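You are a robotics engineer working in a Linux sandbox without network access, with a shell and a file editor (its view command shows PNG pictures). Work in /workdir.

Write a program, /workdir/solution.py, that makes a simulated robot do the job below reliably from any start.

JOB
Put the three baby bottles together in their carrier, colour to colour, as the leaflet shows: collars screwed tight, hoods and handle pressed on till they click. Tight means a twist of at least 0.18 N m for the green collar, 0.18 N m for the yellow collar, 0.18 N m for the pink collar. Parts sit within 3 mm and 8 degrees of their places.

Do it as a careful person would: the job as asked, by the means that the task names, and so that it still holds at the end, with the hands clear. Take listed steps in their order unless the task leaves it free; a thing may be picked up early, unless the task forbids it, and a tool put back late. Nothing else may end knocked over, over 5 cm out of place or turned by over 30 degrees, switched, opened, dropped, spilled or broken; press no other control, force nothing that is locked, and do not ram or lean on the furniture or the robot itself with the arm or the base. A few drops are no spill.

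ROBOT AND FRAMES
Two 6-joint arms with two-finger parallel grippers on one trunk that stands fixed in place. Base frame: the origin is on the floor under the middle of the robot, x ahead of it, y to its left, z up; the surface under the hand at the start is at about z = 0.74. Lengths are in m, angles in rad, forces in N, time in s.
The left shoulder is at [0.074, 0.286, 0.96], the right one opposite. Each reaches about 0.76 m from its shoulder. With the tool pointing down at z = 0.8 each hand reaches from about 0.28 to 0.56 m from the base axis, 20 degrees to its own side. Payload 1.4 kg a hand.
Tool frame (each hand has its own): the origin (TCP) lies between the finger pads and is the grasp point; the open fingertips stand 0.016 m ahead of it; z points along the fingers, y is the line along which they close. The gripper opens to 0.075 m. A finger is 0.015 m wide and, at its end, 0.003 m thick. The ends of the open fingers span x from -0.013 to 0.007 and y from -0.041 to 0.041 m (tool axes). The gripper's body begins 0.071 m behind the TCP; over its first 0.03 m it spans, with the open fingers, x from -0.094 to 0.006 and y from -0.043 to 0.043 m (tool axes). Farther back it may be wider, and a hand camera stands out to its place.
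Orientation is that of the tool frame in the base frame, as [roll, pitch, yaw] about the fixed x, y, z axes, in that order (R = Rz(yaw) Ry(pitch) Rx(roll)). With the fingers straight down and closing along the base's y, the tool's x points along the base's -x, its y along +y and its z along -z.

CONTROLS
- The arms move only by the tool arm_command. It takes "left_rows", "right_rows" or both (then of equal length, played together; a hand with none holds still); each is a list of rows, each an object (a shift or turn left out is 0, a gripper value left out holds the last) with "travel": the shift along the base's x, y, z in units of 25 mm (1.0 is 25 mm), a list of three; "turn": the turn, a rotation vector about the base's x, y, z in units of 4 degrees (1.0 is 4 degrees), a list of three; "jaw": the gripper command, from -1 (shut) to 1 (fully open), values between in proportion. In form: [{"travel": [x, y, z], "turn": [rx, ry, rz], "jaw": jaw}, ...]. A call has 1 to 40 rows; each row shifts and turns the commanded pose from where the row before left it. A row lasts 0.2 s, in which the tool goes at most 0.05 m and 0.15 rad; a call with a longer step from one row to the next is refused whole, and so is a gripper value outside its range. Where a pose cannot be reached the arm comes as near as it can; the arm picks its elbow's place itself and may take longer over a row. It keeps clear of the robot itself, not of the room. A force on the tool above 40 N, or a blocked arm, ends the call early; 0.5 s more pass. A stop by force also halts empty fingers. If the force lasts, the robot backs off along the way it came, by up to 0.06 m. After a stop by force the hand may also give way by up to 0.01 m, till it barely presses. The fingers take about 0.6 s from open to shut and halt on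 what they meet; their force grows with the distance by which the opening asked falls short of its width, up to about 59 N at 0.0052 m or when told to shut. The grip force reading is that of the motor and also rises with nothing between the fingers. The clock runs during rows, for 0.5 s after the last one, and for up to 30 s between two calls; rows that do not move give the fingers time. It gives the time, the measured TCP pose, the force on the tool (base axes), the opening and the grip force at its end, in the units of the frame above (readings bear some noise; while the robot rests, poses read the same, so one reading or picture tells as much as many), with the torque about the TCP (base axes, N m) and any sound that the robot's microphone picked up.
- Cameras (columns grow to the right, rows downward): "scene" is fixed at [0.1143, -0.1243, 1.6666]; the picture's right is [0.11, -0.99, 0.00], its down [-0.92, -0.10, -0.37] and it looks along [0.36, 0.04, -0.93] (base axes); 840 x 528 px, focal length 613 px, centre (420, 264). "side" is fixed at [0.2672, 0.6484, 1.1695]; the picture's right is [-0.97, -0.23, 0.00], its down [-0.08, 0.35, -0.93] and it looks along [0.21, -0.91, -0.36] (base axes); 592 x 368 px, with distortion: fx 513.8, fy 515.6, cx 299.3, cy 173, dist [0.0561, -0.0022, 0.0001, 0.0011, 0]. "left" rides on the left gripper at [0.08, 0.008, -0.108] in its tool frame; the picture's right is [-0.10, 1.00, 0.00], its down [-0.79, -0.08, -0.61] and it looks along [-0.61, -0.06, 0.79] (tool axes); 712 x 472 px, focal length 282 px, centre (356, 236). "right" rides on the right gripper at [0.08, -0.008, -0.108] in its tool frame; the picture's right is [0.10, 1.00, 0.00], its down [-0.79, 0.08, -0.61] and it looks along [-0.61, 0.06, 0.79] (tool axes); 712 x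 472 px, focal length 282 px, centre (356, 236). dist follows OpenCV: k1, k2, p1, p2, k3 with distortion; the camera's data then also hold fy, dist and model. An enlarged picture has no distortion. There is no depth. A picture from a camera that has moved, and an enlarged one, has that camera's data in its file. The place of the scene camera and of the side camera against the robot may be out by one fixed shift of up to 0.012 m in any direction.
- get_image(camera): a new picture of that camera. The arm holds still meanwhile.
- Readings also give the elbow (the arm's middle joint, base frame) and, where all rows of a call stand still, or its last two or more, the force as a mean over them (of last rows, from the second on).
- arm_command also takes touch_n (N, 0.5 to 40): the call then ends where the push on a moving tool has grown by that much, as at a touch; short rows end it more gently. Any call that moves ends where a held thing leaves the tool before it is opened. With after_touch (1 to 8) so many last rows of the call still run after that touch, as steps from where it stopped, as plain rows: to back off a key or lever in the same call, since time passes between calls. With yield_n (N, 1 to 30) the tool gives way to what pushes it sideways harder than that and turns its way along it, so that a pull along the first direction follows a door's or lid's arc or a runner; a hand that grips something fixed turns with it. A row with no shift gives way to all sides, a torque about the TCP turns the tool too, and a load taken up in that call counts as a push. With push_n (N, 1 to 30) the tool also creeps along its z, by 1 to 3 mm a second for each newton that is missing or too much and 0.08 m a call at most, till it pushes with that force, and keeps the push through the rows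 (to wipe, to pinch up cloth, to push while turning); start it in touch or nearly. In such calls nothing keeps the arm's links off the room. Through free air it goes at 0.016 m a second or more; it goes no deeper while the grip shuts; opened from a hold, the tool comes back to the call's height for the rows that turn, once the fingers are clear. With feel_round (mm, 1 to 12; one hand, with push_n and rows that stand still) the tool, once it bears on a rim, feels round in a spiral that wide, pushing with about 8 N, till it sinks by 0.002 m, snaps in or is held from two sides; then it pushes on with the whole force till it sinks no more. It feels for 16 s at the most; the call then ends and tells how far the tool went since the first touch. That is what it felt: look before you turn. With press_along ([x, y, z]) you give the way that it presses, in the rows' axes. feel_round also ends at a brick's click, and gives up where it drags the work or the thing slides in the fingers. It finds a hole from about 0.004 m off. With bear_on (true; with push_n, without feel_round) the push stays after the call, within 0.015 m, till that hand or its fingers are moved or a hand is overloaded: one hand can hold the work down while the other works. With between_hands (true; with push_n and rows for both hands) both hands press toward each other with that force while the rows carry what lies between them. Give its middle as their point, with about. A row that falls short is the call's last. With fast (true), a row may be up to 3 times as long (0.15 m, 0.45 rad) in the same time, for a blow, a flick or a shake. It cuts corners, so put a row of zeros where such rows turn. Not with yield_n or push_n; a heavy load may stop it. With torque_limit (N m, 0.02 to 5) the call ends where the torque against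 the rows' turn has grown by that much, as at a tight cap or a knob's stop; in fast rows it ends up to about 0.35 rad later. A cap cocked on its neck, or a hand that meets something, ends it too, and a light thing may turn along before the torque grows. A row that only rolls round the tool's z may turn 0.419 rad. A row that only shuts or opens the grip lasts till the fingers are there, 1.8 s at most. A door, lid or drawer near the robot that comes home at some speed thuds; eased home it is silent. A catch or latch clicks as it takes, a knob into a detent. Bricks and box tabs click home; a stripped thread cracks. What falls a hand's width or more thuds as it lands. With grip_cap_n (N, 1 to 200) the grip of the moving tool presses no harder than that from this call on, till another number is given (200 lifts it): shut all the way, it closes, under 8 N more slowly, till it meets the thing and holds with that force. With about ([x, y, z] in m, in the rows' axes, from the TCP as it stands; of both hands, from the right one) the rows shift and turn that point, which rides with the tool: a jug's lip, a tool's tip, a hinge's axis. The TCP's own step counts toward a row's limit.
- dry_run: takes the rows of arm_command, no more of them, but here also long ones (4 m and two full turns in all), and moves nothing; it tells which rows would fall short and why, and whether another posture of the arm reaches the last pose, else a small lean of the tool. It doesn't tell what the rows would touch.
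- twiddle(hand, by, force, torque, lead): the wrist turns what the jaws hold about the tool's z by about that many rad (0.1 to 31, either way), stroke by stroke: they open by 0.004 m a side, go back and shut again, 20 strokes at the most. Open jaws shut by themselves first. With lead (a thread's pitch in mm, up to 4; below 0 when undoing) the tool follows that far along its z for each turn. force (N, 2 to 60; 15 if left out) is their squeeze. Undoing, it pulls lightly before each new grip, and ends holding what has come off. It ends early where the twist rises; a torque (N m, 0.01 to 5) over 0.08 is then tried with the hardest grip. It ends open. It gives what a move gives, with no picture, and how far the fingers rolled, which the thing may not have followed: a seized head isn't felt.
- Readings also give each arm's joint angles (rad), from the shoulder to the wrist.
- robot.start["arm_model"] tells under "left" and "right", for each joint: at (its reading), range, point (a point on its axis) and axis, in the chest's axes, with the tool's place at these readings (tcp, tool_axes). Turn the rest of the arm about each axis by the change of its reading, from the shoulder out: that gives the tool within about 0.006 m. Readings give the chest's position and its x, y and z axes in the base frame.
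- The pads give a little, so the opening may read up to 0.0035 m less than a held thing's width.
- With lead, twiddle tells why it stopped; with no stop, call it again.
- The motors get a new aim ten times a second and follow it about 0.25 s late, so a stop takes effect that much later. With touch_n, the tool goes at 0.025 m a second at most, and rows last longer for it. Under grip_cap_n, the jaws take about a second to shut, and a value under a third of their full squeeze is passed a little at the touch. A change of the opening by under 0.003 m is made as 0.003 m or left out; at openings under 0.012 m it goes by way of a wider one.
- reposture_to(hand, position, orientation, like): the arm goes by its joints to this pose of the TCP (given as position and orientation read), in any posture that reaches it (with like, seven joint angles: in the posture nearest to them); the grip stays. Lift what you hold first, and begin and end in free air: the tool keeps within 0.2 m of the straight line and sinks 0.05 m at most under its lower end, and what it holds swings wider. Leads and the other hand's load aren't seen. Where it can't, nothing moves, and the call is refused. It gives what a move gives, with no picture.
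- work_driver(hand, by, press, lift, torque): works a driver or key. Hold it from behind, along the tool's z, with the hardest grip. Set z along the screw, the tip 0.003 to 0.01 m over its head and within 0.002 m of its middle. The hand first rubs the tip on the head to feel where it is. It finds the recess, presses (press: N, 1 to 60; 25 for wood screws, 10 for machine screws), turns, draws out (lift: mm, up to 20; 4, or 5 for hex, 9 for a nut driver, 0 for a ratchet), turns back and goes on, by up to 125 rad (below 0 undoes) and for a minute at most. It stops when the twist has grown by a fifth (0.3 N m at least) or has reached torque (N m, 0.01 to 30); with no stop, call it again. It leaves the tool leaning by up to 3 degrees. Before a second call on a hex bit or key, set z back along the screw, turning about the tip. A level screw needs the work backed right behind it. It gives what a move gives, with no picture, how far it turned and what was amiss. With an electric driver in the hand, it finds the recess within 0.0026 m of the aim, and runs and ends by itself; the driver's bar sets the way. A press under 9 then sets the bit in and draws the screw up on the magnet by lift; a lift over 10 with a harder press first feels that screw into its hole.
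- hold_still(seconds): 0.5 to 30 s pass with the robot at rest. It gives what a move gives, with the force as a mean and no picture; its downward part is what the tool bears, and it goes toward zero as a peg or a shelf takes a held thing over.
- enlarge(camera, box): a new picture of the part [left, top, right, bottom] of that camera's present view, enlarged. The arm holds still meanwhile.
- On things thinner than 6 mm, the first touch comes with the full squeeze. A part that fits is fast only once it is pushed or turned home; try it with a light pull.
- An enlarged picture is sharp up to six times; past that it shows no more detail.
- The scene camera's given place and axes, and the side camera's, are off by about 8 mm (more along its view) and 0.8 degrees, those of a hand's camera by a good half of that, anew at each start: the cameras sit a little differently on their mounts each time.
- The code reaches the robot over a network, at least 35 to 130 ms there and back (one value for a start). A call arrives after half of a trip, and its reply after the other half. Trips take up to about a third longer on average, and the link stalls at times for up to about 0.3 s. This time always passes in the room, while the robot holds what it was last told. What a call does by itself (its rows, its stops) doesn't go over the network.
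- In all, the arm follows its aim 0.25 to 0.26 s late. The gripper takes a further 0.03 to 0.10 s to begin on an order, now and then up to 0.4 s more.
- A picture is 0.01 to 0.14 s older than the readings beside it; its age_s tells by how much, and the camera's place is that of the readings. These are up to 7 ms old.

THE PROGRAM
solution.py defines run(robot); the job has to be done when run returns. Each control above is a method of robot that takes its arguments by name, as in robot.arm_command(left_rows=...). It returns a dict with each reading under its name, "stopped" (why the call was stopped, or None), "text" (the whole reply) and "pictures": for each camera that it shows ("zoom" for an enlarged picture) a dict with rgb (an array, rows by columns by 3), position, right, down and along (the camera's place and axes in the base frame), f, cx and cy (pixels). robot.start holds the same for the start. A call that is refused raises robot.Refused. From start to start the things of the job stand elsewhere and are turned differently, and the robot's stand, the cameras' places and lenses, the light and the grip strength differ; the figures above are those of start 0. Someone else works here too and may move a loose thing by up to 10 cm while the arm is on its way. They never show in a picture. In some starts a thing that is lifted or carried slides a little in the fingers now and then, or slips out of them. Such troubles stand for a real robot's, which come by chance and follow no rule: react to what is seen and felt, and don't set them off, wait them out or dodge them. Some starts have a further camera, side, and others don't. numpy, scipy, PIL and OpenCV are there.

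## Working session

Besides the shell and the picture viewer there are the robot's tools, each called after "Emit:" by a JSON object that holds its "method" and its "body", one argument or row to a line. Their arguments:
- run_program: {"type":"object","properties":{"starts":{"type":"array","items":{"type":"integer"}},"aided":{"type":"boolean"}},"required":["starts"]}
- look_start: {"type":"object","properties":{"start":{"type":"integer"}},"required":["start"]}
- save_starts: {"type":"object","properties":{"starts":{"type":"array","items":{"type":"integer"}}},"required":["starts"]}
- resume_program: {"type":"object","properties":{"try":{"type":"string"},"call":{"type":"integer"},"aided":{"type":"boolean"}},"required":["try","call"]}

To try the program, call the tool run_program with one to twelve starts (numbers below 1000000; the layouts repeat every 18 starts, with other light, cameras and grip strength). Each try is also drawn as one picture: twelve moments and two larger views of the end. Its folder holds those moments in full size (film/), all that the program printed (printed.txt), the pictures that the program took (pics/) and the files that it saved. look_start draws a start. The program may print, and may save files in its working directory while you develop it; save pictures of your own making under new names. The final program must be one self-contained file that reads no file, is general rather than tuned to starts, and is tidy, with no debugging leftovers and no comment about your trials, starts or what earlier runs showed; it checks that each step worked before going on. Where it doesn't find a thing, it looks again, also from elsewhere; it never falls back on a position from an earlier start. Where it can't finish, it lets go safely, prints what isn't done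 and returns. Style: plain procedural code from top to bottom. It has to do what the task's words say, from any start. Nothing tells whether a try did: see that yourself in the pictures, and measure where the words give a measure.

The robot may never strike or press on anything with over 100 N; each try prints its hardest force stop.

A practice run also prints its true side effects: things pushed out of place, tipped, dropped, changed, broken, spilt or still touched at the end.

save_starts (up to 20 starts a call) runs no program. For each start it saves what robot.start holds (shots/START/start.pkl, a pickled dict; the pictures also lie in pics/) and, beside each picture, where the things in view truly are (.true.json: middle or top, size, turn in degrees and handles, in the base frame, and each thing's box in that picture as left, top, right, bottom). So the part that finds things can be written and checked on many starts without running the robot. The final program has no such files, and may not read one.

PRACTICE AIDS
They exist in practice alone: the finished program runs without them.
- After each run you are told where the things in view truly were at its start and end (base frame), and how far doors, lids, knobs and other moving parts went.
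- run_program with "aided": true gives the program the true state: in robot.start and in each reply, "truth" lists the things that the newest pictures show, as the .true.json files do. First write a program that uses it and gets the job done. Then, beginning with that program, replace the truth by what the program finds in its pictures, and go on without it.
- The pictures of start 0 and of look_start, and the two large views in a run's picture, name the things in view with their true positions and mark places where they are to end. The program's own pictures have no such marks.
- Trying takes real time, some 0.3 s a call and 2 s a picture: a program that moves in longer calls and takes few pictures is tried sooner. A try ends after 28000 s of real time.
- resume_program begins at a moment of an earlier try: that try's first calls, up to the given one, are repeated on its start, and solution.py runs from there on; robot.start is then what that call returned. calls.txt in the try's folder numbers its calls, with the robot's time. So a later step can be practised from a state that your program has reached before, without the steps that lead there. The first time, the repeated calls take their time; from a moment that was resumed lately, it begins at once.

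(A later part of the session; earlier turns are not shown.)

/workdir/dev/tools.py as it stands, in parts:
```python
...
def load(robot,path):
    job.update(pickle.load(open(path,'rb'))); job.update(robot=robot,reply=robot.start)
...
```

```bash
cd /workdir; cat src/h_hands.py
```

```text
from g_plan import *
# ---------------------------------------------------------------- taking, carrying and letting go

def travel(hand, goal, width=None):
    """Takes a hand to the goal by a clear route, and on the way its jaws to a width. True if it got there."""
    if width is not None and width < opening(hand) - 0.005:
        set_jaws(hand, width)
    way = route(hand, goal, body_of(hand, max(width or 0, opening(hand))))
    dev('travel' if way is not None else 'NO ROUTE', hand, goal[:3, 3], job.get('route'), None if way is None else len(way))  # DEV
    if way is None or move(hand, way, 0.045, jaw=None if width is None else jaw_for(width)):
        return False
    if distance_to(hand, goal) > 0.015:
        dev('fell short', (goal - tool_pose(hand))[:3, 3] * 1e3)  # DEV
        move(hand, [goal], 0.01)
    return distance_to(hand, goal) < 0.015


def lift(hand, height):
    return move(hand, [raised(tool_pose(hand), height)], 0.01)


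def rest(hand):
    """Takes a hand out of the way."""
    for _ in range(3):
        if np.linalg.norm((tool_pose(hand) - rest_pose(hand))[:3, 3]) < 0.04 or travel(hand, rest_pose(hand), 0.075):
            return
        lift(hand, 0.04)
    raise RuntimeError(f'the {hand} hand finds no way back')


def watch(hand, parts, middle):
    """Brings an idle hand's camera to bear on the parts."""
    return any(travel(hand, T, 0.075) for T in best_lookout(hand, parts, middle))


def holds(hand, grip):
    """Whether the fingers squeeze something; if they seem to have slackened, they are shut once more."""
    if opening(hand) > 0.6 * grip['width'] and job['reply'][hand + '_gripper_force'] < 2:
        set_jaws(hand, 0)
    return opening(hand) > 0.6 * grip['width']


def sight_of(part):
    """How much a picture must take in to show a part with some room round it."""
    return 0.025 + 0.6 * SHAPES[part['kind']]['height']


def forget(part):
    """The part isn't where it was thought to be, and has to be found again."""
    dev('FORGET', part['name'], part_pose(part)[:3, 3])  # DEV
    pass_to(part, None)
    part['loose'] = True
    job['parts'].remove(part)


def balk(part, carry):
    """Notes a grip that has failed."""
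    dev('BALK', part['name'], carry['hand'], part['fit'], job['reply']['stopped'])  # DEV
    part['balks'].append(dict(carry, place=middle_of(part)))


def reach_round(part, grip, carry):
    """Brings the open fingers round a part. False if that has to be planned anew."""
    hand, above = carry['hand'], headroom(part, grip)

    def goal(height):
        point, turns = grip_point(part, grip), turns_for(hand, part)
        return raised(grasp_pose(point, grip, heading(hand, point) + turns[abs(turns - carry['turn']).argmin()], carry['tilt']), height)

    rest(OTHER[hand])
    if not travel(hand, goal(above + 0.013), grip['open']):
        balk(part, carry)
        return False
    if review(*look([hand])):
        return False
    if not shows(part) and not look_at([part], [hand], middle_of(part), sight_of(part)):
        watch(OTHER[hand], [part], middle_of(part))
        if not look_at([part], [OTHER[hand]], middle_of(part), sight_of(part)):
            part['guesses'] = [part_pose(part)]
            forget(part)
            return False
    middle = grip_point(part, grip) + grip['tip'] * UP
    if not move(hand, [goal(above), goal(0.006)], 0.01) and look_at([part], [hand], middle, 0.06):
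        for _ in range(2):
            come_onto(hand, goal(0))
            job['miss'] = (goal(0) - tool_pose(hand))[:3, 3] * 1e3  # DEV
            look_at([part], [hand], middle, 0.06)
            dev('at', part['name'], hand, 'tilt %.0f turn %.0f' % (carry['tilt'] / DEG, carry['turn'] / DEG), 'miss', job['miss'], (goal(0) - tool_pose(hand))[:3, 3] * 1e3, '%.2f' % part['fit'])  # DEV
            if distance_to(hand, goal(0)) < 0.0035:
                return True
    balk(part, carry)
    lift(hand, above)
    return False


def see_held(part, cameras):
    """Finds how a part sits in the fingers, however it may have slid. False if it isn't there."""
    for slide in (0.001, 0.004, 0.01):
        loosen(part, [slide] * 3 + [20 * slide] * 2 + [0], pivot_of(part))
        between_fingers(part)
        if look_at([part], cameras, middle_of(part), sight_of(part)):
            return True
    return False


def lift_clear(part):
    """Lifts a held part straight up till it is clear of what it stood on or in."""
    room, points = room_for(part['holder']), apply(part_pose(part), part_points(part))
    clear = (height for height in np.arange(0.03, 0.08, 0.01) if gap_to_parts(room, points + height * UP).min() > 0.008)
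    return lift(part['holder'], next(clear, 0.03))


def take(part, grip, carry):
    """Picks a part up. True if it is then in the fingers."""
    hand = carry['hand']
    if not reach_round(part, grip, carry):
        return False
    start, place = tool_pose(hand), part_pose(part)
    set_jaws(hand, 0, grip_cap_n=grip['force'])
    if opening(hand) > grip['widest']:   # the jaws may be late
        set_jaws(hand, 0)
    if not holds(hand, grip) or opening(hand) > grip['widest']:
        balk(part, carry)
    else:
        loosen(part, [0.0015, 0.0015, 0.0003, 0.02, 0.02, 0])
        pass_to(part, hand)
        if not lift_clear(part) and holds(hand, grip) and see_held(part, [hand]):
            dev('held', in_hand(part)[:3, 3] * 1e3, part_pose(part)[:2, 2] / DEG, opening(hand), '%.2f' % part['fit'])  # DEV
            return True
        if holds(hand, grip):
            move(hand, [raised(start, 0.002)], 0.006)
    dev('NOT HELD', part['name'], opening(hand), job['reply'][hand + '_gripper_force'], part['fit'])  # DEV
    print(f"The fingers have no proper hold of the {part['name']}.")
    let_go(hand, part, grip)
    lift(hand, 0.04)
    part['guesses'] = [place]
    forget(part)
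    return False


def let_go(hand, part, grip):
    pass_to(part, None)
    set_jaws(hand, min(max(opening(hand), grip['width']) + 0.014, grip['open']))


def set_down(part, grip, spots):
    """Stands a held part on a free spot of the table, to be found again there or wherever it has slipped to."""
    hand = part['holder']
    while spots and holds(hand, grip):
        cost, goal, spot = best_set_down(hand, part, in_hand(part), spots)
        dev('set down', cost, spot)  # DEV
        spots = [other for other in spots if other[1] is not spot] if np.isfinite(cost) else []
        if np.isfinite(cost) and travel(hand, raised(goal, 0.03)) and holds(hand, grip):
            see_held(part, [hand])
            creep(hand, raised(best_set_down(hand, part, in_hand(part), [(0, spot)])[1], 0.001))
            part['guesses'] = [pose(spot)]
            break
    else:
        if holds(hand, grip):
            move(hand, [raised(tool_pose(hand), TABLE - heights(part).min())], 0.005, touch_n=8)
        else:
            print(f"The {part['name']} has slipped out of the fingers.")
    let_go(hand, part, grip)
    lift(hand, np.clip(heights(part).max() - tool_pose(hand)[2, 3] + 0.04, 0.04, 0.1))
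    forget(part)


def sweep(part):
    """Pushes a part that is hard to take to where a hand can get at it. False if there is no way to."""
    best = best_sweep(part)
    dev('SWEEP', part['name'], best, checkpoint='sweep')  # DEV
    if best:
        hand = best[1][0]
        rest(OTHER[hand])
        set_jaws(hand, 0, grip_cap_n=15)
        if travel(hand, raised(sweep_poses(part, *best[1])[0], 0.03)) and not review(*look([hand])):
            look_at([part], [hand], middle_of(part), 0.06)
            poses = sweep_poses(part, *best[1])
            move(hand, [raised(poses[0], 0.006)], 0.01)
            come_onto(hand, poses[0])
            dev('sweep from', (tool_pose(hand) - poses[0])[:3, 3] * 1e3, part['fit'])  # DEV
            move(hand, poses[1:], 0.006)
            dev('sweep to', (tool_pose(hand) - poses[-1])[:3, 3] * 1e3, job['reply'][hand + '_ft_force'])  # DEV
            move(hand, [poses[-2], raised(poses[-2], 0.03)], 0.01)
            part['guesses'] = [pose((poses[-1] - poses[1])[:3, 3]) @ part_pose(part)]
            forget(part)
        rest(hand)
    return best is not None


def off_seat(part, seat):
    """How far a part is beside its seat, how far above it, and how much it leans."""
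    T = part_pose(part)
    miss = T[:3, 3] - seat_point(seat)
    return np.linalg.norm(miss[:2]), miss[2], np.arccos(min(T[2, 2], 1))


def look_at_seat(part, seat, reach):
    """Looks at a part and its base from two sides."""
    middle = part_pose(part)[:3, 3] + 0.005 * UP
    return look_at([part, seat['base']], HANDS, middle, reach)


def over_seat(part, seat, height):
    """The tool pose that holds a part upright at this height over its seat."""
    return hold_pose(in_hand(part), seat_point(seat) + height * UP, seat['yaw'])


def has_room(part, grip, seat):
    """Whether the hand can stand a part on its seat as it now sits in the fingers."""
    if not np.isfinite(holding_costs(part, grip, seat, [seat['yaw']])[0]): dev('NO ROOM', part['name'], upright_tilt(in_hand(part)) / DEG)  # DEV
    return np.isfinite(holding_costs(part, grip, seat, [seat['yaw']])[0])


def bring_over(part, grip, seat):
    """Carries a held part to just over its seat, and has the other hand watch. False if that doesn't work out."""
    hand = part['holder']
    for _ in range(3):
        seat['yaw'] = best_yaw(part, grip, seat)
        if not has_room(part, grip, seat):
            return False
        arrived = travel(hand, over_seat(part, seat, seat['clears'] + 0.018))
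        if not holds(hand, grip):
            dev('LOST', part['name'], part_pose(part)[:3, 3])  # DEV
            return False
        if arrived:
            watch(OTHER[hand], [part, seat['base']], seat_point(seat) + seat['meets'] * UP)
            loosen(seat['base'], [0.001, 0.001, 0, 0, 0, 0.01 * (seat['base']['kind'] == 'carrier')])
            loosen(part, [0.001] * 3 + [0.02, 0.02, 0], pivot_of(part))
            if look_at_seat(part, seat, 0.09) and has_room(part, grip, seat):
                return True
        dev('NOT OVER', arrived, part['fit'], seat['base']['fit'])  # DEV
        if not see_held(part, [hand]):
            return False
        look_at([seat['base']], HANDS)
        if any(review(*look([camera])) for camera in HANDS) or not arrived or not has_room(part, grip, seat):
            rest(OTHER[hand])
    return False


def line_up(part, grip, seat, tolerance):
    """Brings a held part right over its seat, all but touching. True when it is there."""
    hand = part['holder']
    aside, above, _ = off_seat(part, seat)
    if aside > 0.003:
        settle(hand, over_seat(part, seat, above), 0.003, 2)
    for attempt in range(8):
        if not has_room(part, grip, seat):
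            return False
        home_in(hand, over_seat(part, seat, seat['meets'] + seat['gap']), in_hand(part)[:3, 3])
        if clicked(seat):
            return True
        if not holds(hand, grip):
            dev('LOST', part['name'], part_pose(part)[:3, 3])  # DEV
            return False
        loosen(part, [0.0002] * 3 + [0.004, 0.004, 0], pivot_of(part))
        loosen(seat['base'], [0.0003, 0.0003, 0, 0, 0, 0])
        dev('  pre', (part_pose(part)[:3, 3] - seat_point(seat) - seat['meets'] * UP) * 1e3, quiet=True)  # DEV
        seen = look_at_seat(part, seat, seat['sight'])
        aside, above, lean = off_seat(part, seat)
        dev('  off', (part_pose(part)[:3, 3] - seat_point(seat) - seat['meets'] * UP) * 1e3, '%.1f' % (lean / DEG), seen, '%.2f %.2f' % (part['fit'], seat['base']['fit']))  # DEV
        if seen and aside < tolerance * (1 + attempt / 8) and above - seat['meets'] < seat['gap'] + 0.002 and lean < 3 * DEG:
            return True
        if not seen and not see_held(part, HANDS):
            return False
    return False


def places_on(seat):
    return [pose(seat_point(seat) + height * UP) for height in (0, seat['meets'])]


def sits(part, seat):
    """Looks whether a part that was let go sits properly on its seat."""
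    part['guesses'] = places_on(seat)
    for doubt in (1, 3):
        put_at(part, pose(seat_point(seat)), doubt * np.array([0.0015, 0.0015, 0.003, 0.05, 0.05, 0]))
        if look_at_seat(part, seat, seat['sight']):
            aside, above, lean = off_seat(part, seat)
            good = aside < seat['play'] and abs(above) < seat['proud'] and lean < 5 * DEG  # DEV
            dev('sits' if good else 'ASKEW', part['name'], '%.1f %.1f %.1f' % (aside * 1e3, above * 1e3, lean / DEG), '%.2f' % part['fit'], truth=part)  # DEV
            return aside < seat['play'] and abs(above) < seat['proud'] and lean < 5 * DEG
    forget(part)
    return False


def drop_on(part, grip, seat):
    """Lets a light part fall the last bit onto its seat. True if it then sits there."""
    if not line_up(part, grip, seat, 0.00055):
        return False
    let_go(part['holder'], part, grip)
    return sits(part, seat)


def lower_into(part, grip, seat, height):
    """Lowers a held part into or onto its seat, to this height above it. True if it got there."""
    hand = part['holder']
    for _ in range(4):
        if not line_up(part, grip, seat, 0.0009):
            return False
        move(hand, [over_seat(part, seat, height)], 0.004)
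        loosen(part, [0.001] * 3 + [0.02, 0.02, 0], pivot_of(part))
        loosen(seat['base'], [0.001, 0.001, 0, 0, 0, 0.01])
        look_at_seat(part, seat, seat['sight'])
        above = off_seat(part, seat)[1]
        dev('lowered', '%.1f' % (above * 1e3), job['reply'][hand + '_ft_force'])  # DEV
        if clicked(seat) or above < height + 0.005 and holds(hand, grip):
            return True
        lift(hand, seat['meets'] + seat['gap'] - above + 0.004)
    return False
```

```bash
cd /workdir; cat src/d_motion.py src/e_room.py
```

```text
from c_estimate import *
# ---------------------------------------------------------------- moving a hand

STIFFNESS = np.array([80.0, 80, 80, 10, 10, 10])       # N m for each radian that a joint trails its command
STICTION = np.array([3, 13, 8, 8, 7, 6]) * 1e-3        # how far it trails before it moves


def trail(hand):
    """By how much each joint trails its command."""
    return posture(hand, job['aim'][hand])['angles'] - posture(hand, read_pose(hand))['angles']


def set_trail(hand, angles):
    """The arm doesn't tell its command; from now on it is taken to lie this far from the joints' readings."""
    job['aim'][hand] = tool_at(hand, posture(hand, read_pose(hand))['angles'] + angles)


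def take_reply(reply):
    """Keeps the estimate and the commanded poses in step with what a call has done."""
    before = {hand: posture(hand, read_pose(hand))['angles'] for hand in HANDS}
    job['reply'] = listen(reply)
    for hand in HANDS:
        joints_moved(hand, posture(hand, read_pose(hand))['angles'] - before[hand])
    if reply['stopped'] or 'heard' in reply or 'short' in reply['text']: dev('REPLY', reply['stopped'], reply.get('heard'), [l[:150] for l in reply['text'].splitlines() if 'short' in l])  # DEV
    if reply['stopped']:
        job['aim'] = {hand: read_pose(hand) for hand in HANDS}
        job['bearing'] = {hand: np.zeros(6) for hand in HANDS}
    return reply['stopped']


def rows_through(hand, aims):
    """Rows that take the command through these poses, in the whole steps that the arm counts in."""
    rows = []
    for aim in aims:
        for goal in line(job['aim'][hand], aim, 0.0495, 0.148):
            T = job['aim'][hand]
            shift, turn = np.round(goal[:3, 3] - T[:3, 3], 4), np.round(rotvec(goal[:3, :3] @ T[:3, :3].T), 3)
            job['aim'][hand] = pose(T[:3, 3] + shift, rot(turn) @ T[:3, :3])
            rows.append({'travel': (shift / 0.025).tolist(), 'turn': (turn / (4 * DEG)).tolist()})
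    return rows


def command(hand, aims, jaw=None, **options):
    """Sends the hand's command through these poses. Gives why it was stopped, or None."""
    rows = rows_through(hand, aims)
    if jaw is not None:
        rows[0]['jaw'] = jaw
    for first in range(0, len(rows), 40):
        if take_reply(job['robot'].arm_command(**{hand + '_rows': rows[first:first + 40]}, **options)):
            return job['reply']['stopped']
    if posture(hand, np.array(aims[-5:]))['stretch'].min() < 0.025:   # a stretched arm is slow to come to rest
        take_reply(job['robot'].hold_still(seconds=0.7))
    return None


def move(hand, goals, step=0.03, push=None, **options):
    """Goes through true tool poses in straight lines, leading each joint by as much as it will trail.
    With push, a twist's counterpart (force, torque about the origin), the hand bears on what it meets."""
    path = [read_pose(hand)]
    for goal in goals:
        path += list(line(path[-1], reading_for(hand, goal), step, min(0.135, 4 * step)))
    arms = [posture(hand, T) for T in path]
    lead = np.clip(trail(hand) - job['bearing'][hand], -STICTION, STICTION)
    aims = []
    for before, arm in zip(arms, arms[1:]):
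        turn = arm['angles'] - before['angles']
        lead = np.clip(lead + np.sign(turn) * np.maximum(abs(turn) - 0.0008, 0) * STICTION / 0.004, -STICTION, STICTION)
        bearing = np.zeros(6) if push is None else joint_twists(arm) @ push / STIFFNESS
        aims.append(within_limits(hand, arm['angles'] + lead + bearing))
    job['bearing'][hand] = bearing
    stopped = command(hand, aims, **options)
    if push is None:
        set_trail(hand, np.clip(trail(hand), -STICTION, STICTION))
    return stopped


def pressing(point, force, torque=0.0):
    """A push straight down through a point, with a torque about the upright."""
    return np.r_[-force * UP, np.cross(point, -force * UP) + torque * UP]


def press(hand, point, force):
    """Bears straight down through a point that the hand touches, for a moment, and lets up again."""
    aim, arm = job['aim'][hand], posture(hand, read_pose(hand))
    give = 1 / STIFFNESS + job['x'][job['arm slot'][hand]][6:12]
    bearing = np.outer([0.25, 0.5, 0.75, 1, 1, 0.75, 0.5, 0.25, 0], give * (joint_twists(arm) @ pressing(point, force)))
    if command(hand, within_limits(hand, arm['angles'] + bearing + np.clip(trail(hand) + bearing, -STICTION, STICTION))):
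        command(hand, [aim])
    dev('  press', force, (read_pose(hand) - tool_at(hand, arm['angles']))[:3, 3] * 1e3, job['clicks'], arm['angles'])  # DEV


def distance_to(hand, goal):
    return np.linalg.norm((goal - tool_pose(hand))[:3, 3] * [1, 1, 0.7])


def turn_to(hand, goal):
    return np.linalg.norm(rotvec(goal[:3, :3] @ tool_pose(hand)[:3, :3].T))


def settle(hand, goal, tolerance, tries=3):
    """Corrects the tool's place in free air till it is within tolerance of the goal."""
    for _ in range(tries):
        if distance_to(hand, goal) > tolerance or turn_to(hand, goal) > 0.02:
            move(hand, [goal], 0.01)


def jaw_for(width):
    return float(np.clip(width / 0.0375 - 1, -1, 1))


def set_jaws(hand, width, **options):
    return command(hand, [job['aim'][hand]], jaw_for(width), **options)


def start_job(robot):
    job.update(robot=robot, reply=robot.start, clicks=0)
    job['aim'] = {hand: read_pose(hand) for hand in HANDS}
    job['bearing'] = {hand: np.zeros(6) for hand in HANDS}
    start_estimate()


def creep(hand, goal):
    """Comes down onto the goal with the four big joints all sliding, which is how they stop most evenly."""
    arm = posture(hand, read_pose(hand))
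    way = np.sign(posture(hand, raised(read_pose(hand), 0.01))['angles'] - arm['angles'])
    back = np.r_[1, way[1:4], 0, 0] * [0.006, 0.018, 0.02, 0.02, 0, 0]
    want = posture(hand, reading_for(hand, goal))['angles']  # DEV
    move(hand, [turned_by(arm, back, goal), turned_by(arm, back / 3, goal), turned_by(arm, back / 6, goal), goal], 0.003)
    dev('  creep', hand, np.round(want, 2).tolist(), 'miss', np.round((posture(hand, read_pose(hand))['angles'] - want) * 1e3, 1).tolist(), 'trail', np.round(trail(hand) * 1e3, 1).tolist(), quiet=True)  # DEV
    set_trail(hand, trail(hand) - 0.4 * abs(np.sign(back)) * (trail(hand) + np.sign(back) * STICTION))


def come_onto(hand, goal):
    """Goes the last bit down to the goal."""
    settle(hand, goal, 0.001, 1)
    for _ in range(4):
        if distance_to(hand, goal) > 0.0018 or turn_to(hand, goal) > 0.045:
            creep(hand, goal)


def home_in(hand, goal, point):
    """Brings a point of the tool to where it lies at the goal, with nudges of the joints that move most finely."""
    creeps = 0
    for _ in range(9):
        T = tool_pose(hand)
        miss = apply(goal, point) - apply(T, point)
        aside = np.linalg.norm(miss[:2])
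        dev('  home', miss * 1e3, quiet=True)  # DEV
        far = abs(miss[2]) > 0.0016 or aside > 0.0028 or turn_to(hand, goal) > 0.045
        if far and creeps < 4:
            creep(hand, raised(goal, 0.0008))
            creeps += 1
        elif not far and aside > 0.0004:
            arm = posture(hand, read_pose(hand))
            slopes = np.cross(arm['axes'], apply(T, point) - arm['points'])[:, :2]
            joints = [0 if abs(miss[:2] @ unit(slopes[0])) > 0.0009 else 5, 3]
            turn = np.zeros(6)
            turn[joints] = np.clip(0.8 * np.linalg.lstsq(slopes[joints].T, miss[:2])[0], -0.015, 0.015)
            command(hand, [within_limits(hand, posture(hand, job['aim'][hand])['angles'] + turn)])
        else:
            return
from d_motion import *
# ---------------------------------------------------------------- room for the hands

AMPLE = 0.05                                     # no gap needs to be wider
PLATE_HALF = np.array([0.115, 0.0525, PLATE])
WORK_HALF_WIDTH = 0.6


def block(xs, ys, zs):
    return np.array(list(itertools.product(xs, ys, zs))) * MM


def skin(corners, spacing):
    """Points spread over the skin of a convex body."""
    points = []
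    for a, b, c in corners[ConvexHull(corners).simplices]:
        count = int(2 * max(np.linalg.norm([a - b, b - c, c - a], axis=1)) / spacing) + 1
        points += [a + (b - a) * i / count + (c - a) * j / count for i in range(count + 1) for j in range(count + 1 - i)]
    points = np.r_[corners, points]
    return points[np.union1d(np.unique(np.floor(points / spacing), axis=0, return_index=True)[1], np.arange(len(corners)))]


FINGER = np.concatenate([skin(slab_corners(i), spacing * MM) for i, spacing in enumerate((6, 9, 14, 18))])
BODY = np.concatenate([skin(block((-94, 7), (-46, 46), (-66, -101)), 20 * MM),      # palm
                       skin(block((-76, -12), (-32, 32), (-101, -140)), 30 * MM),   # motor
                       skin(block((-96, 8), (-48, 48), (-140, -215)), 34 * MM),     # wrist
                       skin(block((-12, 72), (-12, 12), (-116, -132)), 20 * MM),    # camera's stalk
                       skin(block((70, 106), (-23, 23), (-101, -137)), 16 * MM)])   # camera


def hand_points(width):
    finger = FINGER + [0, width / 2, 0]
    return np.r_[BODY, finger, finger * [1, -1, 1]]


def part_points(part):
    """Points over a part's skin, in its own frame."""
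    circle = np.array([level(angle) for angle in np.arange(0, 360, 30) * DEG] + [np.zeros(3)])
    points = []
    for name, _, foot in part['pieces']:
        shape = SHAPES[name]
        for i in np.linspace(0, len(shape['radii']) - 1, int(shape['height'] / 0.008) + 2).astype(int):
            points.append(foot + shape['radii'][i] * circle + shape['heights'][i] * UP)
    if part['kind'] == 'carrier':
        points.append(block((-1, 1), (-1, 1), (0, 1)) / MM * PLATE_HALF)
    return np.concatenate(points)


def body_of(hand, width=None):
    """Points over a hand and what it holds, in the tool's frame."""
    loads = [apply(inverse(tool_pose(hand)) @ part_pose(part), part_points(part)) for part in job['parts'] if part['holder'] == hand]
    return np.concatenate([hand_points(opening(hand) if width is None else width)] + loads)


def forearm_points(hand, poses):
    joints = posture(hand, poses)['points']
    spine = np.r_[np.linspace(joints[:, 2], joints[:, 3], 7), joints[None, :, 4]].transpose(1, 0, 2)
    return (spine[:, :, None] + 0.05 * np.r_[np.eye(3), -np.eye(3)]).reshape(len(poses), -1, 3)


def room_for(hand, leave_out=(), alone=False, later=False):
    """What stands in a hand's way: alone, as if the other arm had gone; later, as if the carrier were full."""
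    standing = [part for part in job['parts'] if part['holder'] is None and part not in leave_out]
    pieces = [piece for piece in solids(all_frames()) if piece[0] in standing]
    if later:
        pieces += [(part, SHAPES[kind], colour, foot + ON_BOTTLE.get(kind, 0) * UP, UP)
                   for part, shape, colour, foot, _ in pieces if shape is SHAPES['ring'] for kind in ('bottle', 'hood')]
    T = tool_pose(OTHER[hand])
    arm = np.r_[apply(T, body_of(OTHER[hand])), forearm_points(OTHER[hand], T[None])[0]]
    return {'hand': hand, 'pieces': pieces, 'arm': None if alone else cKDTree(arm),
            'plates': [inverse(part_pose(part)) for part in standing if part['kind'] == 'carrier']}


def gap_to_parts(room, points):
    """How far each point is from the parts."""
    flat = points.reshape(-1, 3)
    gap = np.full(len(flat), AMPLE)
    low = np.flatnonzero(flat[:, 2] < TABLE + 0.24)
    x, y, z = flat[low].T.copy()
    for _, shape, _, foot, axis in room['pieces']:
        middle = foot + axis * shape['height'] / 2
        size = abs(axis) * shape['height'] / 2 + shape['radius'] * np.sqrt(1.001 - axis ** 2) + AMPLE
        near = low[(abs(x - middle[0]) < size[0]) & (abs(y - middle[1]) < size[1]) & (z < middle[2] + size[2])]
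        height = (flat[near] - foot) @ axis
        aside = np.linalg.norm(flat[near] - foot - np.outer(height, axis), axis=1) - np.interp(height, shape['heights'], shape['bulk'])
        gap[near] = np.minimum(gap[near], np.maximum(aside, abs(height - shape['height'] / 2) - shape['height'] / 2))
    for plate in room['plates']:
        near = low[z < TABLE + AMPLE]
        gap[near] = np.minimum(gap[near], (abs(apply(plate, flat[near])) - PLATE_HALF).max(1))
    return gap.reshape(points.shape[:-1])


def survey_poses(room, poses, body):
    """For each tool pose: its gap to the parts and the other arm, and how much of it is low down beyond the kit's patch."""
    points = spread(poses, body)
    gap = gap_to_parts(room, points).min(1)
    trunk_front = 0.1 + 0.062 * ramp(points[..., 2], 1.04, 0.96)
    gap = np.min([gap, (points[..., 0] - trunk_front).min(1), WORK_HALF_WIDTH - abs(points[..., 1]).max(1),
                  points[:, :len(BODY), 2].min(1) - TABLE], axis=0)
    if room['arm']:
        own = np.concatenate([points[:, ::3], forearm_points(room['hand'], poses)], 1)
        gap = np.minimum(gap, room['arm'].query(own, distance_upper_bound=AMPLE + 0.025)[0].min(1) - 0.025)
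    outside = (points[:, ::2, :2] @ job['patch'][:, :2].T + job['patch'][:, 2]).max(-1)
    return gap, (ramp(outside, 0.005, 0.04) * ramp(points[:, ::2, 2] - TABLE, 0.26, 0.03) ** 2).mean(1)


def mark_patch():
    """Notes the patch of table that the kit covers; beyond it other things stand."""
    points = np.concatenate([apply(part_pose(part), part_points(part))[::7, :2] for part in job['parts']]).astype(np.float32)
    job['patch'] = ConvexHull(cv2.approxPolyDP(cv2.convexHull(points * 1000), 5, True)[:, 0] * MM).equations
```

```bash
cd /workdir; ls runs/060_start3609; cat runs/060_start3609/printed.txt | head -60; cat dev/hooks.py; cat lg.sh; cat stub.py
```

```text
calls.txt
film
film.png
pics
printed.txt
solution.py
Making the blue vent easier to take.
Looking for the amber teat.
Making the blue vent easier to take.
Making the blue vent easier to take.
Making the blue vent easier to take.
Looking for the blue vent.
Making the blue vent easier to take.
The fingers have no proper hold of the blue vent.
Looking for the blue vent.
Making the blue vent easier to take.
The blue vent has slipped out of the fingers.
Looking for the blue vent.
Stopped: not found: blue vent
Looking for the blue vent.
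Stopped: not found: blue vent
Looking for the blue vent.
Stopped: not found: blue vent
Not done: green vent, yellow vent, pink vent, green teat, yellow teat, pink teat, green collar, yellow collar, pink collar, green hood, yellow hood, pink hood, white handle, tightening the green collar, tightening the yellow collar, tightening the pink collar
from tools import *
import tools,traceback,os
KEEP=True
class Counting:
    def __init__(s,r,n=0): s.r=r; s.n=n; s.start=r.start; s.Refused=r.Refused; s.truth=None; s.spent={}
    def __getattr__(s,k):
        def f(**a):
            s.n+=1; t=time.time(); r=getattr(s.r,k)(**a); c=s.spent.setdefault(k,[0,0]); c[0]+=1; c[1]+=time.time()-t
            if r.get('truth'): s.truth=r['truth']
            return r
        return f
def fmt(a):
    if isinstance(a,np.ndarray): return np.array2string(a,precision=3 if abs(a).max()<1.3 and a.size==3 or a.size==2 and abs(a).max()<.8 else 1,suppress_small=True)
    if isinstance(a,float): return ('%.4f' if abs(a)<.08 else '%.2f')%a
    if isinstance(a,dict): return ' '.join(f'{k}={fmt(v)}' for k,v in a.items())
    return str(a)
def install(robot,n=0,pictures=True):
    R=Counting(robot,n); log=open('log.txt','w'); T0=time.time()
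    def hook(*a,view=None,quiet=False,truth=None,checkpoint=None,keep=False):
        if keep:
            if KEEP and (len(keep)>1 or any(p['holder'] for p in job['parts'])): tools.keep(keep,'%03d'%(job.get('n',0)+1))
            return
        s=' '.join(fmt(x) for x in a)
        if view is not None:
            if pictures or not quiet: draw(view,f'c{R.n} '+s[:60])
            s+=f" [v{job.get('n')} {view['camera']} "+' '.join(f"{p['kind'][:2]}{f:.2f}/{n}" for p in job['parts'] for c,f,n in p.get('per',[]) if c==view['camera'] and n and (view['f']>400 and view['camera']!='scene' or f<.5))+']'
        if truth is not None and R.truth:
            tp=[t for t in truth_parts(R.truth) if t[0]==truth['kind'] and t[1]==truth['colour']]
            if tp:
                t=min(tp,key=lambda t:np.linalg.norm(t[2][:3,3]-part_pose(truth)[:3,3]))[3]; s+=f" TRUE {t['centre'][:2]} z{t['foot_top_z'][0]} y{t['yaw']} t{t['tilt']}"
        if checkpoint:
            d={k:v for k,v in job.items() if k not in('robot','dev','reply')}; d['last']={k:v for k,v in job['reply'].items() if k not in('pictures','truth')}
            pickle.dump(d,open(f'c{R.n}.pkl','wb')); s+=f' <{checkpoint} c{R.n}>'
        print(f"{time.time()-T0:.0f}s c{R.n} t{job['reply']['t']:.0f}",s,file=log,flush=True)
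        if a and isinstance(a[0],str) and a[0].split()[0].isupper() and a[0]!='REPLY': print(f'c{R.n}',s[:200])
    job['dev']=hook
    return R,log,T0
def restore(R,path):
    d=pickle.load(open(path,'rb')); job.update(d); job.update(robot=R,reply=d['last'])
def guarded(f,robot,path=None,pictures=True):
    R,log,T0=install(robot,int(os.path.basename(path)[1:-4]) if path else 0,pictures)
    if path: restore(R,path)
    try: f(R)
    except Exception: s=traceback.format_exc(); print(s[-500:]); print(s,file=log)
    print('real %.0fs'%(time.time()-T0),'calls',R.n,'cpu %.0f'%time.process_time(),'rss',__import__('resource').getrusage(0).ru_maxrss//1000); log.close()
#!/bin/bash
# lg.sh run [from-call] [to-call] : log without picture lines
f=$(ls -d runs/$1* | head -1)/log.txt
awk -v a=${2:-0} -v b=${3:-99999} '{c=substr($2,2)+0; if(c>=a&&c<=b)print}' $f | grep -v -E "${SKIP:-^[0-9]+s c[0-9]+ t[0-9]+ +(\[v|tried|travel)}" | sed 's/np.float64//g; s/  */ /g' | cut -c1-${W:-170}
import sys; sys.path.insert(0,'/workdir/dev')
import hooks, i_steps
def run(robot): hooks.guarded(i_steps.run,robot)
```

```bash
cd /workdir; cat src/f_find.py
```

```text
from e_room import *
# ---------------------------------------------------------------- finding parts in a picture

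TABLE_AREA = np.array([(0.17, -0.48), (0.8, 0.48)])


def rest_poses(part, slope):
    """The poses in which a part's axis leans by this slope and its lowest point is at height 0."""
    R, count = rot([0, slope, 0]), 1 + int((16 + SHAPES[part['kind']]['height'] / 0.005) * np.sin(slope))
    return [pose(-(part_points(part) @ R[2]).min() * UP, rot(UP * 2 * np.pi * i / count) @ R) for i in range(count)]


def tinted_spots(view, tint, radius, height, area):
    """The points at a height over an area that have some of the tint round them in the picture."""
    if ('near', tint) not in view:
        view['near', tint] = cv2.resize(colour_map(view, tint), None, fx=0.25, fy=0.25, interpolation=cv2.INTER_AREA)
    spots = np.stack(np.meshgrid(*(np.arange(low, high, 2.5 * MM) for low, high in area.T), [height]), -1)[:, :, 0]
    pixels, depth = project(view, spots)
    around = pixels[:, :, None] + (0.8 * radius * view['f'] / np.maximum(depth, 0.02))[..., None, None] * np.r_[[[0, 0]], np.eye(2), -np.eye(2)]
    return spots[in_picture(view, pixels, depth) & (sample(view['near', tint], around / 4).mean(-1) > 0.12)]


def whole_outline(pieces, T, eye, gap):
    """The outlines of a part's pieces as far as they don't hide each other, as (tint, outline)."""
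    placed, edges = [(SHAPES[kind], apply(T, foot), T[:3, 2]) for kind, _, foot in pieces], []
    for piece, (_, tint, _) in zip(placed, pieces):
        edge = outline(*piece, eye, gap)
        for other in placed:
            if other is not piece:
                edge = only(edge, ~covers(*other, edge['points'], eye, 0.2 * MM))
        edges.append((tint, edge))
    return [(tint, edge) for tint, edge in edges if len(edge['points']) >= 4]


def outline_scores(view, edges, shifts, stride=1):
    """How well outlines bound their tints when they are shifted by each of these."""
    scores = []
    for tint, edge in edges:
        edge = only(edge, slice(0, None, stride))
        scale = view['f'] / project(view, edge['points'][0])[1]
        normals = edge_normals(view, edge)[1] * max(1.5, 2 * MM * scale)
        spots = project(view, edge['points'] + shifts[:, None])[0]
        inside, outside = (sample(colour_map(view, tint), spots + sign * normals) for sign in (-1, 1))
        contrast = np.linalg.norm(sample(view['rgb'], spots - normals) - sample(view['rgb'], spots + normals), axis=2)
        border = np.where(edge['bore'], 1, 1 - (0.2 if tint == 'white' else 0.7) * outside)
        scores.append(inside * border * ramp(contrast, 0.02, 0.1))
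    return np.concatenate(scores, 1).mean(1)


def scan(view, pieces, rests, area):
    """Slides the outline of a part, resting in ways that are equally high, over an area. Gives the best places as (score, pose)."""
    shape, tint, found = SHAPES[pieces[0][0]], pieces[0][1], []
    spots = tinted_spots(view, tint, shape['radius'], TABLE + apply(rests[0], UP * shape['height'] / 2)[2], area)
    cells = np.floor(spots / 0.07) @ [1, 100, 0]
    for cell, rest in itertools.product(np.unique(cells), rests):
        half = rest[:3, 2] * shape['height'] / 2
        feet = spots[cells == cell] - half
        if shape['height'] > 0.1:
            feet = feet[sample(view['near', tint], project(view, feet[:, None] + np.outer((0.3, 0.6, 1.4), half))[0] / 4).mean(1) > 0.25]
        if len(feet):
            centre = feet.mean(0)
            edges = whole_outline(pieces, pose(centre, rest[:3, :3]), view['T'][:3, 3], (shape['radius'] + shape['height'] / 3) / 8)
            feet = feet[np.argsort(-outline_scores(view, edges, feet - centre, 4))[:30]]
            scores = outline_scores(view, edges, feet - centre)
            found.append((scores.max(), pose(feet[scores.argmax()], rest[:3, :3])))
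    return sorted((each for each in found if each[0] > 0.3), key=lambda each: -each[0])


def middle_of(part, T=None):
    return apply(part_pose(part) if T is None else T, UP * SHAPES[part['pieces'][0][0]]['height'] / 2)


def can_rest(part, T):
    """A part can't be where another one is, and a tall one doesn't lean without a prop."""
    middle, own = middle_of(part, T), SHAPES[part['pieces'][0][0]]
    for other, shape, _, foot, axis in solids(all_frames()) if part['kind'] != 'carrier' else []:
        along = np.clip((middle - foot) @ axis, 0, shape['height'])
        if other is not part and np.linalg.norm(middle - foot - along * axis) < 0.6 * (shape['radius'] + own['radius']):
            return False
    if own['height'] < 0.1 or abs(T[2, 2]) < 0.15 or T[2, 2] > 0.98:
        return True
    points = apply(T, part_points(part))
    return gap_to_parts(room_for('left', [part], True), points[points[:, 2] > TABLE + 0.015]).min() < 0.008


def tint_share(view, part):
    """How much of the part's expected area has its tint."""
    T, shares = part_pose(part), []
    frames = all_frames()
    for tint, edge in visible_edges(view, part, frames, solids(frames)):
        pixels, normals = edge_normals(view, moved(edge, T))
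        shares += list(sample(colour_map(view, tint), (pixels - 2 * normals)[:, None])[:, 0])
    return np.mean(shares) if shares else 0.0


def shows(part):
    """Whether the last picture bore the part out."""
    return part['fit'] > 0.5 and part['seen'] >= 12


def try_place(view, part, T, fallen, reaches=None, keep=True):
    """How well a part at about T fits the picture; 0 if it doesn't. If it has fallen, height and lean may be off too."""
    x, P, local = job['x'].copy(), job['P'].copy(), part['local']
    put_at(part, T, np.zeros(6))
    upright = adjoint(inverse(T) @ pose(middle_of(part, T)))
    doubt = [0.015, 0.015, 0.006, 0.15, 0.15, 0.15] if fallen else [0.04, 0.04, 0.0003, 0.003, 0.003, 0.2]
    job['P'][part['slot'], part['slot']] = upright @ np.diag(np.square(doubt)) @ upright.T
    job['parts'].append(part)
    observe([view], [part], reaches)
    fit = part['fit'] * (part['fit'] > (0.82 if part['kind'] == 'handle' else 0.73) and part['seen'] >= 20 and tint_share(view, part) > 0.45)
    if not (fit and keep):
        job['parts'].pop()
        job.update(x=x, P=P)
        part.update(local=local, fit=0.0)
    return fit


def carrier_places(view):
    """Poses of the carrier that two of its rings suggest."""
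    rings = {tint: scan(view, [('ring', tint, np.zeros(3))], [pose(UP * PLATE)], TABLE_AREA)[:3] for tint in COLOURS}
    found = []
    for first, second in (('green', 'pink'), ('green', 'yellow'), ('yellow', 'pink')):
        for (score_a, A), (score_b, B) in itertools.product(rings[first], rings[second]):
            span = B[:3, 3] - A[:3, 3]
            if abs(np.linalg.norm(span) / np.linalg.norm(RING_AT[second] - RING_AT[first]) - 1) < 0.1:
                R = rot(UP * np.arctan2(span[1], span[0]))
                found.append(((score_a + score_b) / 2, pose((A + B)[:3, 3] / 2 - R @ (RING_AT[first] + RING_AT[second]) / 2, R)))
    return sorted(found, key=lambda place: -place[0])


def missing():
    return [part for part in job['kit'] if part not in job['parts']]


def carried_over(T, middle, before, after):
    """Where a resting part lies that the camera saw at T, now that the camera's own place is known better."""
    eye, ray = after[:3, 3], after[:3, :3] @ before[:3, :3].T @ (middle - before[:3, 3])
    return pose(eye + ray * (middle[2] - eye[2]) / ray[2] - middle) @ T


def places_for(view, part, fallen, area):
    """Where the picture suggests that a part rests, best first, as (score, pose)."""
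    if part['kind'] == 'carrier':
        return carrier_places(view)
    places = []
    for slope in np.arange(0, 181 if fallen else 1, 15) * DEG:
        places += scan(view, part['pieces'], rest_poses(part, slope), area)
    mistaken = [spot for name, spot in job['mistaken'] if name == part['name']]
    places = sorted(places, key=lambda place: -place[0])[:200]
    return [(score, T) for score, T in places if all(np.linalg.norm(middle_of(part, T) - spot) > 0.025 for spot in mistaken)]


def find(view, wanted, least=0.5, fallen=False, area=TABLE_AREA):
    """Seeks parts whose places aren't known; with fallen, in any way that they can lie or lean."""
    view['T'] = before = camera_frame(view['camera'])[0]
    enlarged = view['f'] * MM > 2.2 * np.linalg.norm(before[:3, 3] - np.r_[area.mean(0), TABLE])
    offers, reaches = [], (5, 3) if not fallen else (20, 14, 9, 5, 3) if enlarged else (12, 8, 5, 3)
    for part in {part['name']: part for part in wanted}.values():
        places = (place for place in places_for(view, part, fallen, area) if place[0] > least and can_rest(part, place[1]))
        for score, T in itertools.islice(places, 16):
            offers.append((try_place(view, part, T, fallen, reaches, keep=False) if fallen else score, part['name'], T))
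    for score, name, T in sorted(offers, key=lambda offer: -offer[0]):
        part = next((part for part in wanted if part['name'] == name and part not in job['parts']), None)
        if part and score:
            T = carried_over(T, middle_of(part, T), before, camera_frame(view['camera'])[0])
            if can_rest(part, T):
                try_place(view, part, T, fallen, reaches)
                dev('tried', name, score, T[:3, 3], T[2, 2], part in job['parts'], quiet=True)  # DEV


def review(view):
    """Follows loose parts that aren't where the picture should show them. True if any has moved."""
    any_moved = False
    for part in [part for part in job['parts'] if part['loose'] and not part['holder'] and part['seen'] >= 20 and part['fit'] < 0.45]:
        before = part_pose(part)
        job['parts'].remove(part)
        find(view, [part], 0.6, area=before[:2, 3] + np.array([[-0.13], [0.13]]))
        if part not in job['parts']:
            job['parts'].append(part)
        elif np.linalg.norm((part_pose(part) - before)[:3, 3]) > 0.004:
            dev('MOVED', part['name'], before[:3, 3], part_pose(part)[:3, 3], view=view)  # DEV
            any_moved = True
            for rider in riders(part):
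                put_at(rider, part_pose(part) @ inverse(before) @ part_pose(rider), [0.003, 0.003, 0.0003, 0.003, 0.003, 0])
    return any_moved


def verdicts(hand, sights):
    """For each thing that a hand's picture should show well, whether it does; the carrier and its load count as one."""
    found = {}
    for sight in sights:
        if sight['view']['camera'] == hand and sight['part']['holder'] != hand and sight['seen'] >= 40:
            thing = id(sight['part'] if sight['part']['loose'] else the('carrier'))
            found[thing] = found.get(thing, False) or sight['good'] > 0.5 * sight['seen']
    return list(found.values())


def take_in(views):
    """Brings the estimate into line with pictures of one moment. Where one misses several things at once, the hand may be astray."""
    sights = observe(views, job['parts'])
    for hand in HANDS:
        if len(verdicts(hand, sights)) > 1 and not any(verdicts(hand, sights)):
            x, P = job['x'].copy(), job['P'].copy()
            job['P'][play_of(hand), play_of(hand)] += (5 * JITTER) ** 2
            if sum(verdicts(hand, observe(views, job['parts']))) < 2:
                job.update(x=x, P=P)
                observe(views, job['parts'])
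            dev('ASTRAY', hand, job['x'][play_of(hand)] * 1e3)  # DEV


def look(cameras, middle=None, reach=None):
    views = [take_picture(camera) if middle is None else close_up(camera, middle, reach) for camera in cameras]
    dev(keep=views)  # DEV
    take_in(views)
    for view in views: dev(view=view, quiet=True)  # DEV
    return views


def pivot_of(part):
    """The point of its axis about which a part may tip: between the fingers, or else its foot."""
    return apply(inverse(part_pose(part)), tool_pose(part['holder'])[:3, 3]) * UP if part['holder'] else np.zeros(3)


def ways_off(part):
    """What may have moved if a part doesn't fit a picture, and by how much, from little to much."""
    if part['kind'] != 'carrier' and (part['holder'] or part['loose']):
        return [(part, [0.004, 0.004, 0.004, 0.18, 0.18, 0])]
    slides = [(the('carrier'), [slide, slide, 0, 0, 0, 7 * slide]) for slide in (0.001, 0.007, 0.02)]
    return slides if part['kind'] == 'carrier' else [(part, [0.0015, 0.0015, 0, 0.01, 0.01, 0])] + slides[1:]


def look_at(parts, cameras, middle=None, reach=None):
    """Looks with the cameras, and follows parts that have shifted a little. True if each of the parts was made out."""
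    views = look(cameras, middle, reach)
    for part in parts:
        for mover, sigmas in ways_off(part):
            if part['seen'] >= 30 and part['fit'] < 0.68:
                refit(views, part, mover, sigmas, pivot_of(part))
                for view in views: dev('  refit', part['name'], part['fit'], view=view, quiet=True)  # DEV
    return all(shows(part) for part in parts)


def list_kit():
    kinds = [('carrier', 'white'), ('handle', 'white')] + [('vent', 'blue'), ('teat', 'amber')] * 3
    kinds += itertools.product(('bottle', 'collar', 'hood'), COLOURS)
    job['kit'] = [add_part(kind, colour, np.eye(4), np.zeros(6)) for kind, colour in kinds]
    job.update(patch=np.array([[0.0, 0.0, 1.0]]), mistaken=[], started=set(), tight=set())


def the(kind, colour=None):
    return next(part for part in job['kit'] if part['kind'] == kind and colour in (None, part['colour']))
```

```bash
cd /workdir; grep -n "def truth_parts" -A28 dev/tools.py; sed -n 55,75p runs/060_start3609/calls.txt | cut -c1-200; python3 - <<'E'
import json,glob
f=sorted(glob.glob('shots/*/pics/*scene*.true.json'))[0]
d=json.load(open(f)); print(type(d)); 
for t in (d if isinstance(d,list) else d.get('things',d))[:4]: print(t)
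E
```

```text
4:def truth_parts(truth):
5-    out=[]
6-    for t in truth:
7-        w=t['name'].split(); kind={'insert':'vent'}.get(w[-1],w[-1])
8-        if kind not in SHAPES and kind!='carrier': continue
9-        c={'vent':'blue','teat':'amber','carrier':'white'}.get(kind,w[0])
10-        out.append((kind,c,pose([t['centre'][0],t['centre'][1],t['foot_top_z'][0]],rot(UP*t['yaw']*DEG) if kind=='carrier' else np.eye(3)),t))
11-    return out
12-def from_truth(truth,s=0.001):
13-    for kind,c,T,t in truth_parts(truth):
14-        job['parts'].append(add_part(kind,c,T,[s,s,.0002,.001,.001,.01 if kind=='carrier' else 0]))
15-def draw(view,name,parts=None,scale=1):
16-    im=np.ascontiguousarray(np.clip(view['rgb'][:,:,::-1]*255,0,255).astype(np.uint8))
17-    if scale!=1: im=cv2.resize(im,None,fx=scale,fy=scale,interpolation=cv2.INTER_CUBIC)
18-    fr=all_frames(); view['T']=camera_frame(view['camera'],fr)[0]; pcs=solids(fr)
19-    for p in parts or job['parts']:
20-        T=part_frame(p,fr)[0]; u=None
21-        for c,e in visible_edges(view,p,fr,pcs):
22-            U=project(view,apply(T,e['points']))[0]
23-            for u in U: cv2.circle(im,tuple(int(t) for t in((u+.5)*scale-.5)*8),7,(0,0,255) if p['fit']>.5 else (255,255,0),-1,cv2.LINE_AA,3)
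24-        if u is not None: cv2.putText(im,f"{p['fit']:.2f}",tuple(int(t) for t in U.mean(0)*scale),0,.45,(255,255,255),1,cv2.LINE_AA)
25-    job['n']=job.get('n',0)+1
26-    cv2.putText(im,f"{job['n']} {name}",(4,14),0,.5,(255,0,255),1,cv2.LINE_AA)
27-    cv2.imwrite(f"v{job['n']:03d}.jpg",im,[1,88])
28-def save(name):
29-    pickle.dump({k:v for k,v in job.items() if k not in('robot','reply')},open(name+'.pkl','wb'))
30-def load(robot,path):
31-    job.update(pickle.load(open(path,'rb'))); job.update(robot=robot,reply=robot.start)
32-def get_part(kind,colour=None,near=None):
55 84.4 s hold_still
56 84.5 s enlarge
57 85.5 s arm_command
58 86.8 s hold_still
59 90.0 s arm_command
60 91.3 s hold_still
61 95.5 s arm_command
62 96.8 s hold_still
63 96.9 s enlarge
64 98.5 s arm_command
65 99.5 s arm_command
66 101.1 s arm_command
67 102.8 s arm_command
68 104.2 s arm_command
69 104.3 s enlarge
70 105.8 s arm_command
71 107.1 s hold_still
72 135.9 s arm_command
73 137.8 s arm_command
74 138.8 s arm_command
75 142.9 s arm_command
<class 'dict'>
{'name': 'bottle carrier', 'centre': [0.541, -0.102, 0.753], 'size': [0.23, 0.105, 0.027], 'yaw': -91.0, 'tilt': 0, 'foot_top_z': [0.74, 0.767], 'box': [362, 192, 507, 264]}
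{'name': 'green baby bottle', 'centre': [0.564, 0.07, 0.796], 'size': [0.048, 0.048, 0.112], 'yaw': 32.0, 'tilt': 0, 'foot_top_z': [0.74, 0.852], 'box': [309, 162, 343, 189]}
{'name': 'vent insert', 'centre': [0.27, -0.057, 0.749], 'size': [0.034, 0.033, 0.017], 'yaw': 95.0, 'tilt': 0, 'foot_top_z': [0.74, 0.757], 'box': [375, 378, 399, 402]}
{'name': 'bottle teat', 'centre': [0.403, 0.004, 0.758], 'size': [0.034, 0.033, 0.036], 'yaw': 17.0, 'tilt': 0, 'foot_top_z': [0.74, 0.776], 'box': [347, 291, 369, 313]}
```

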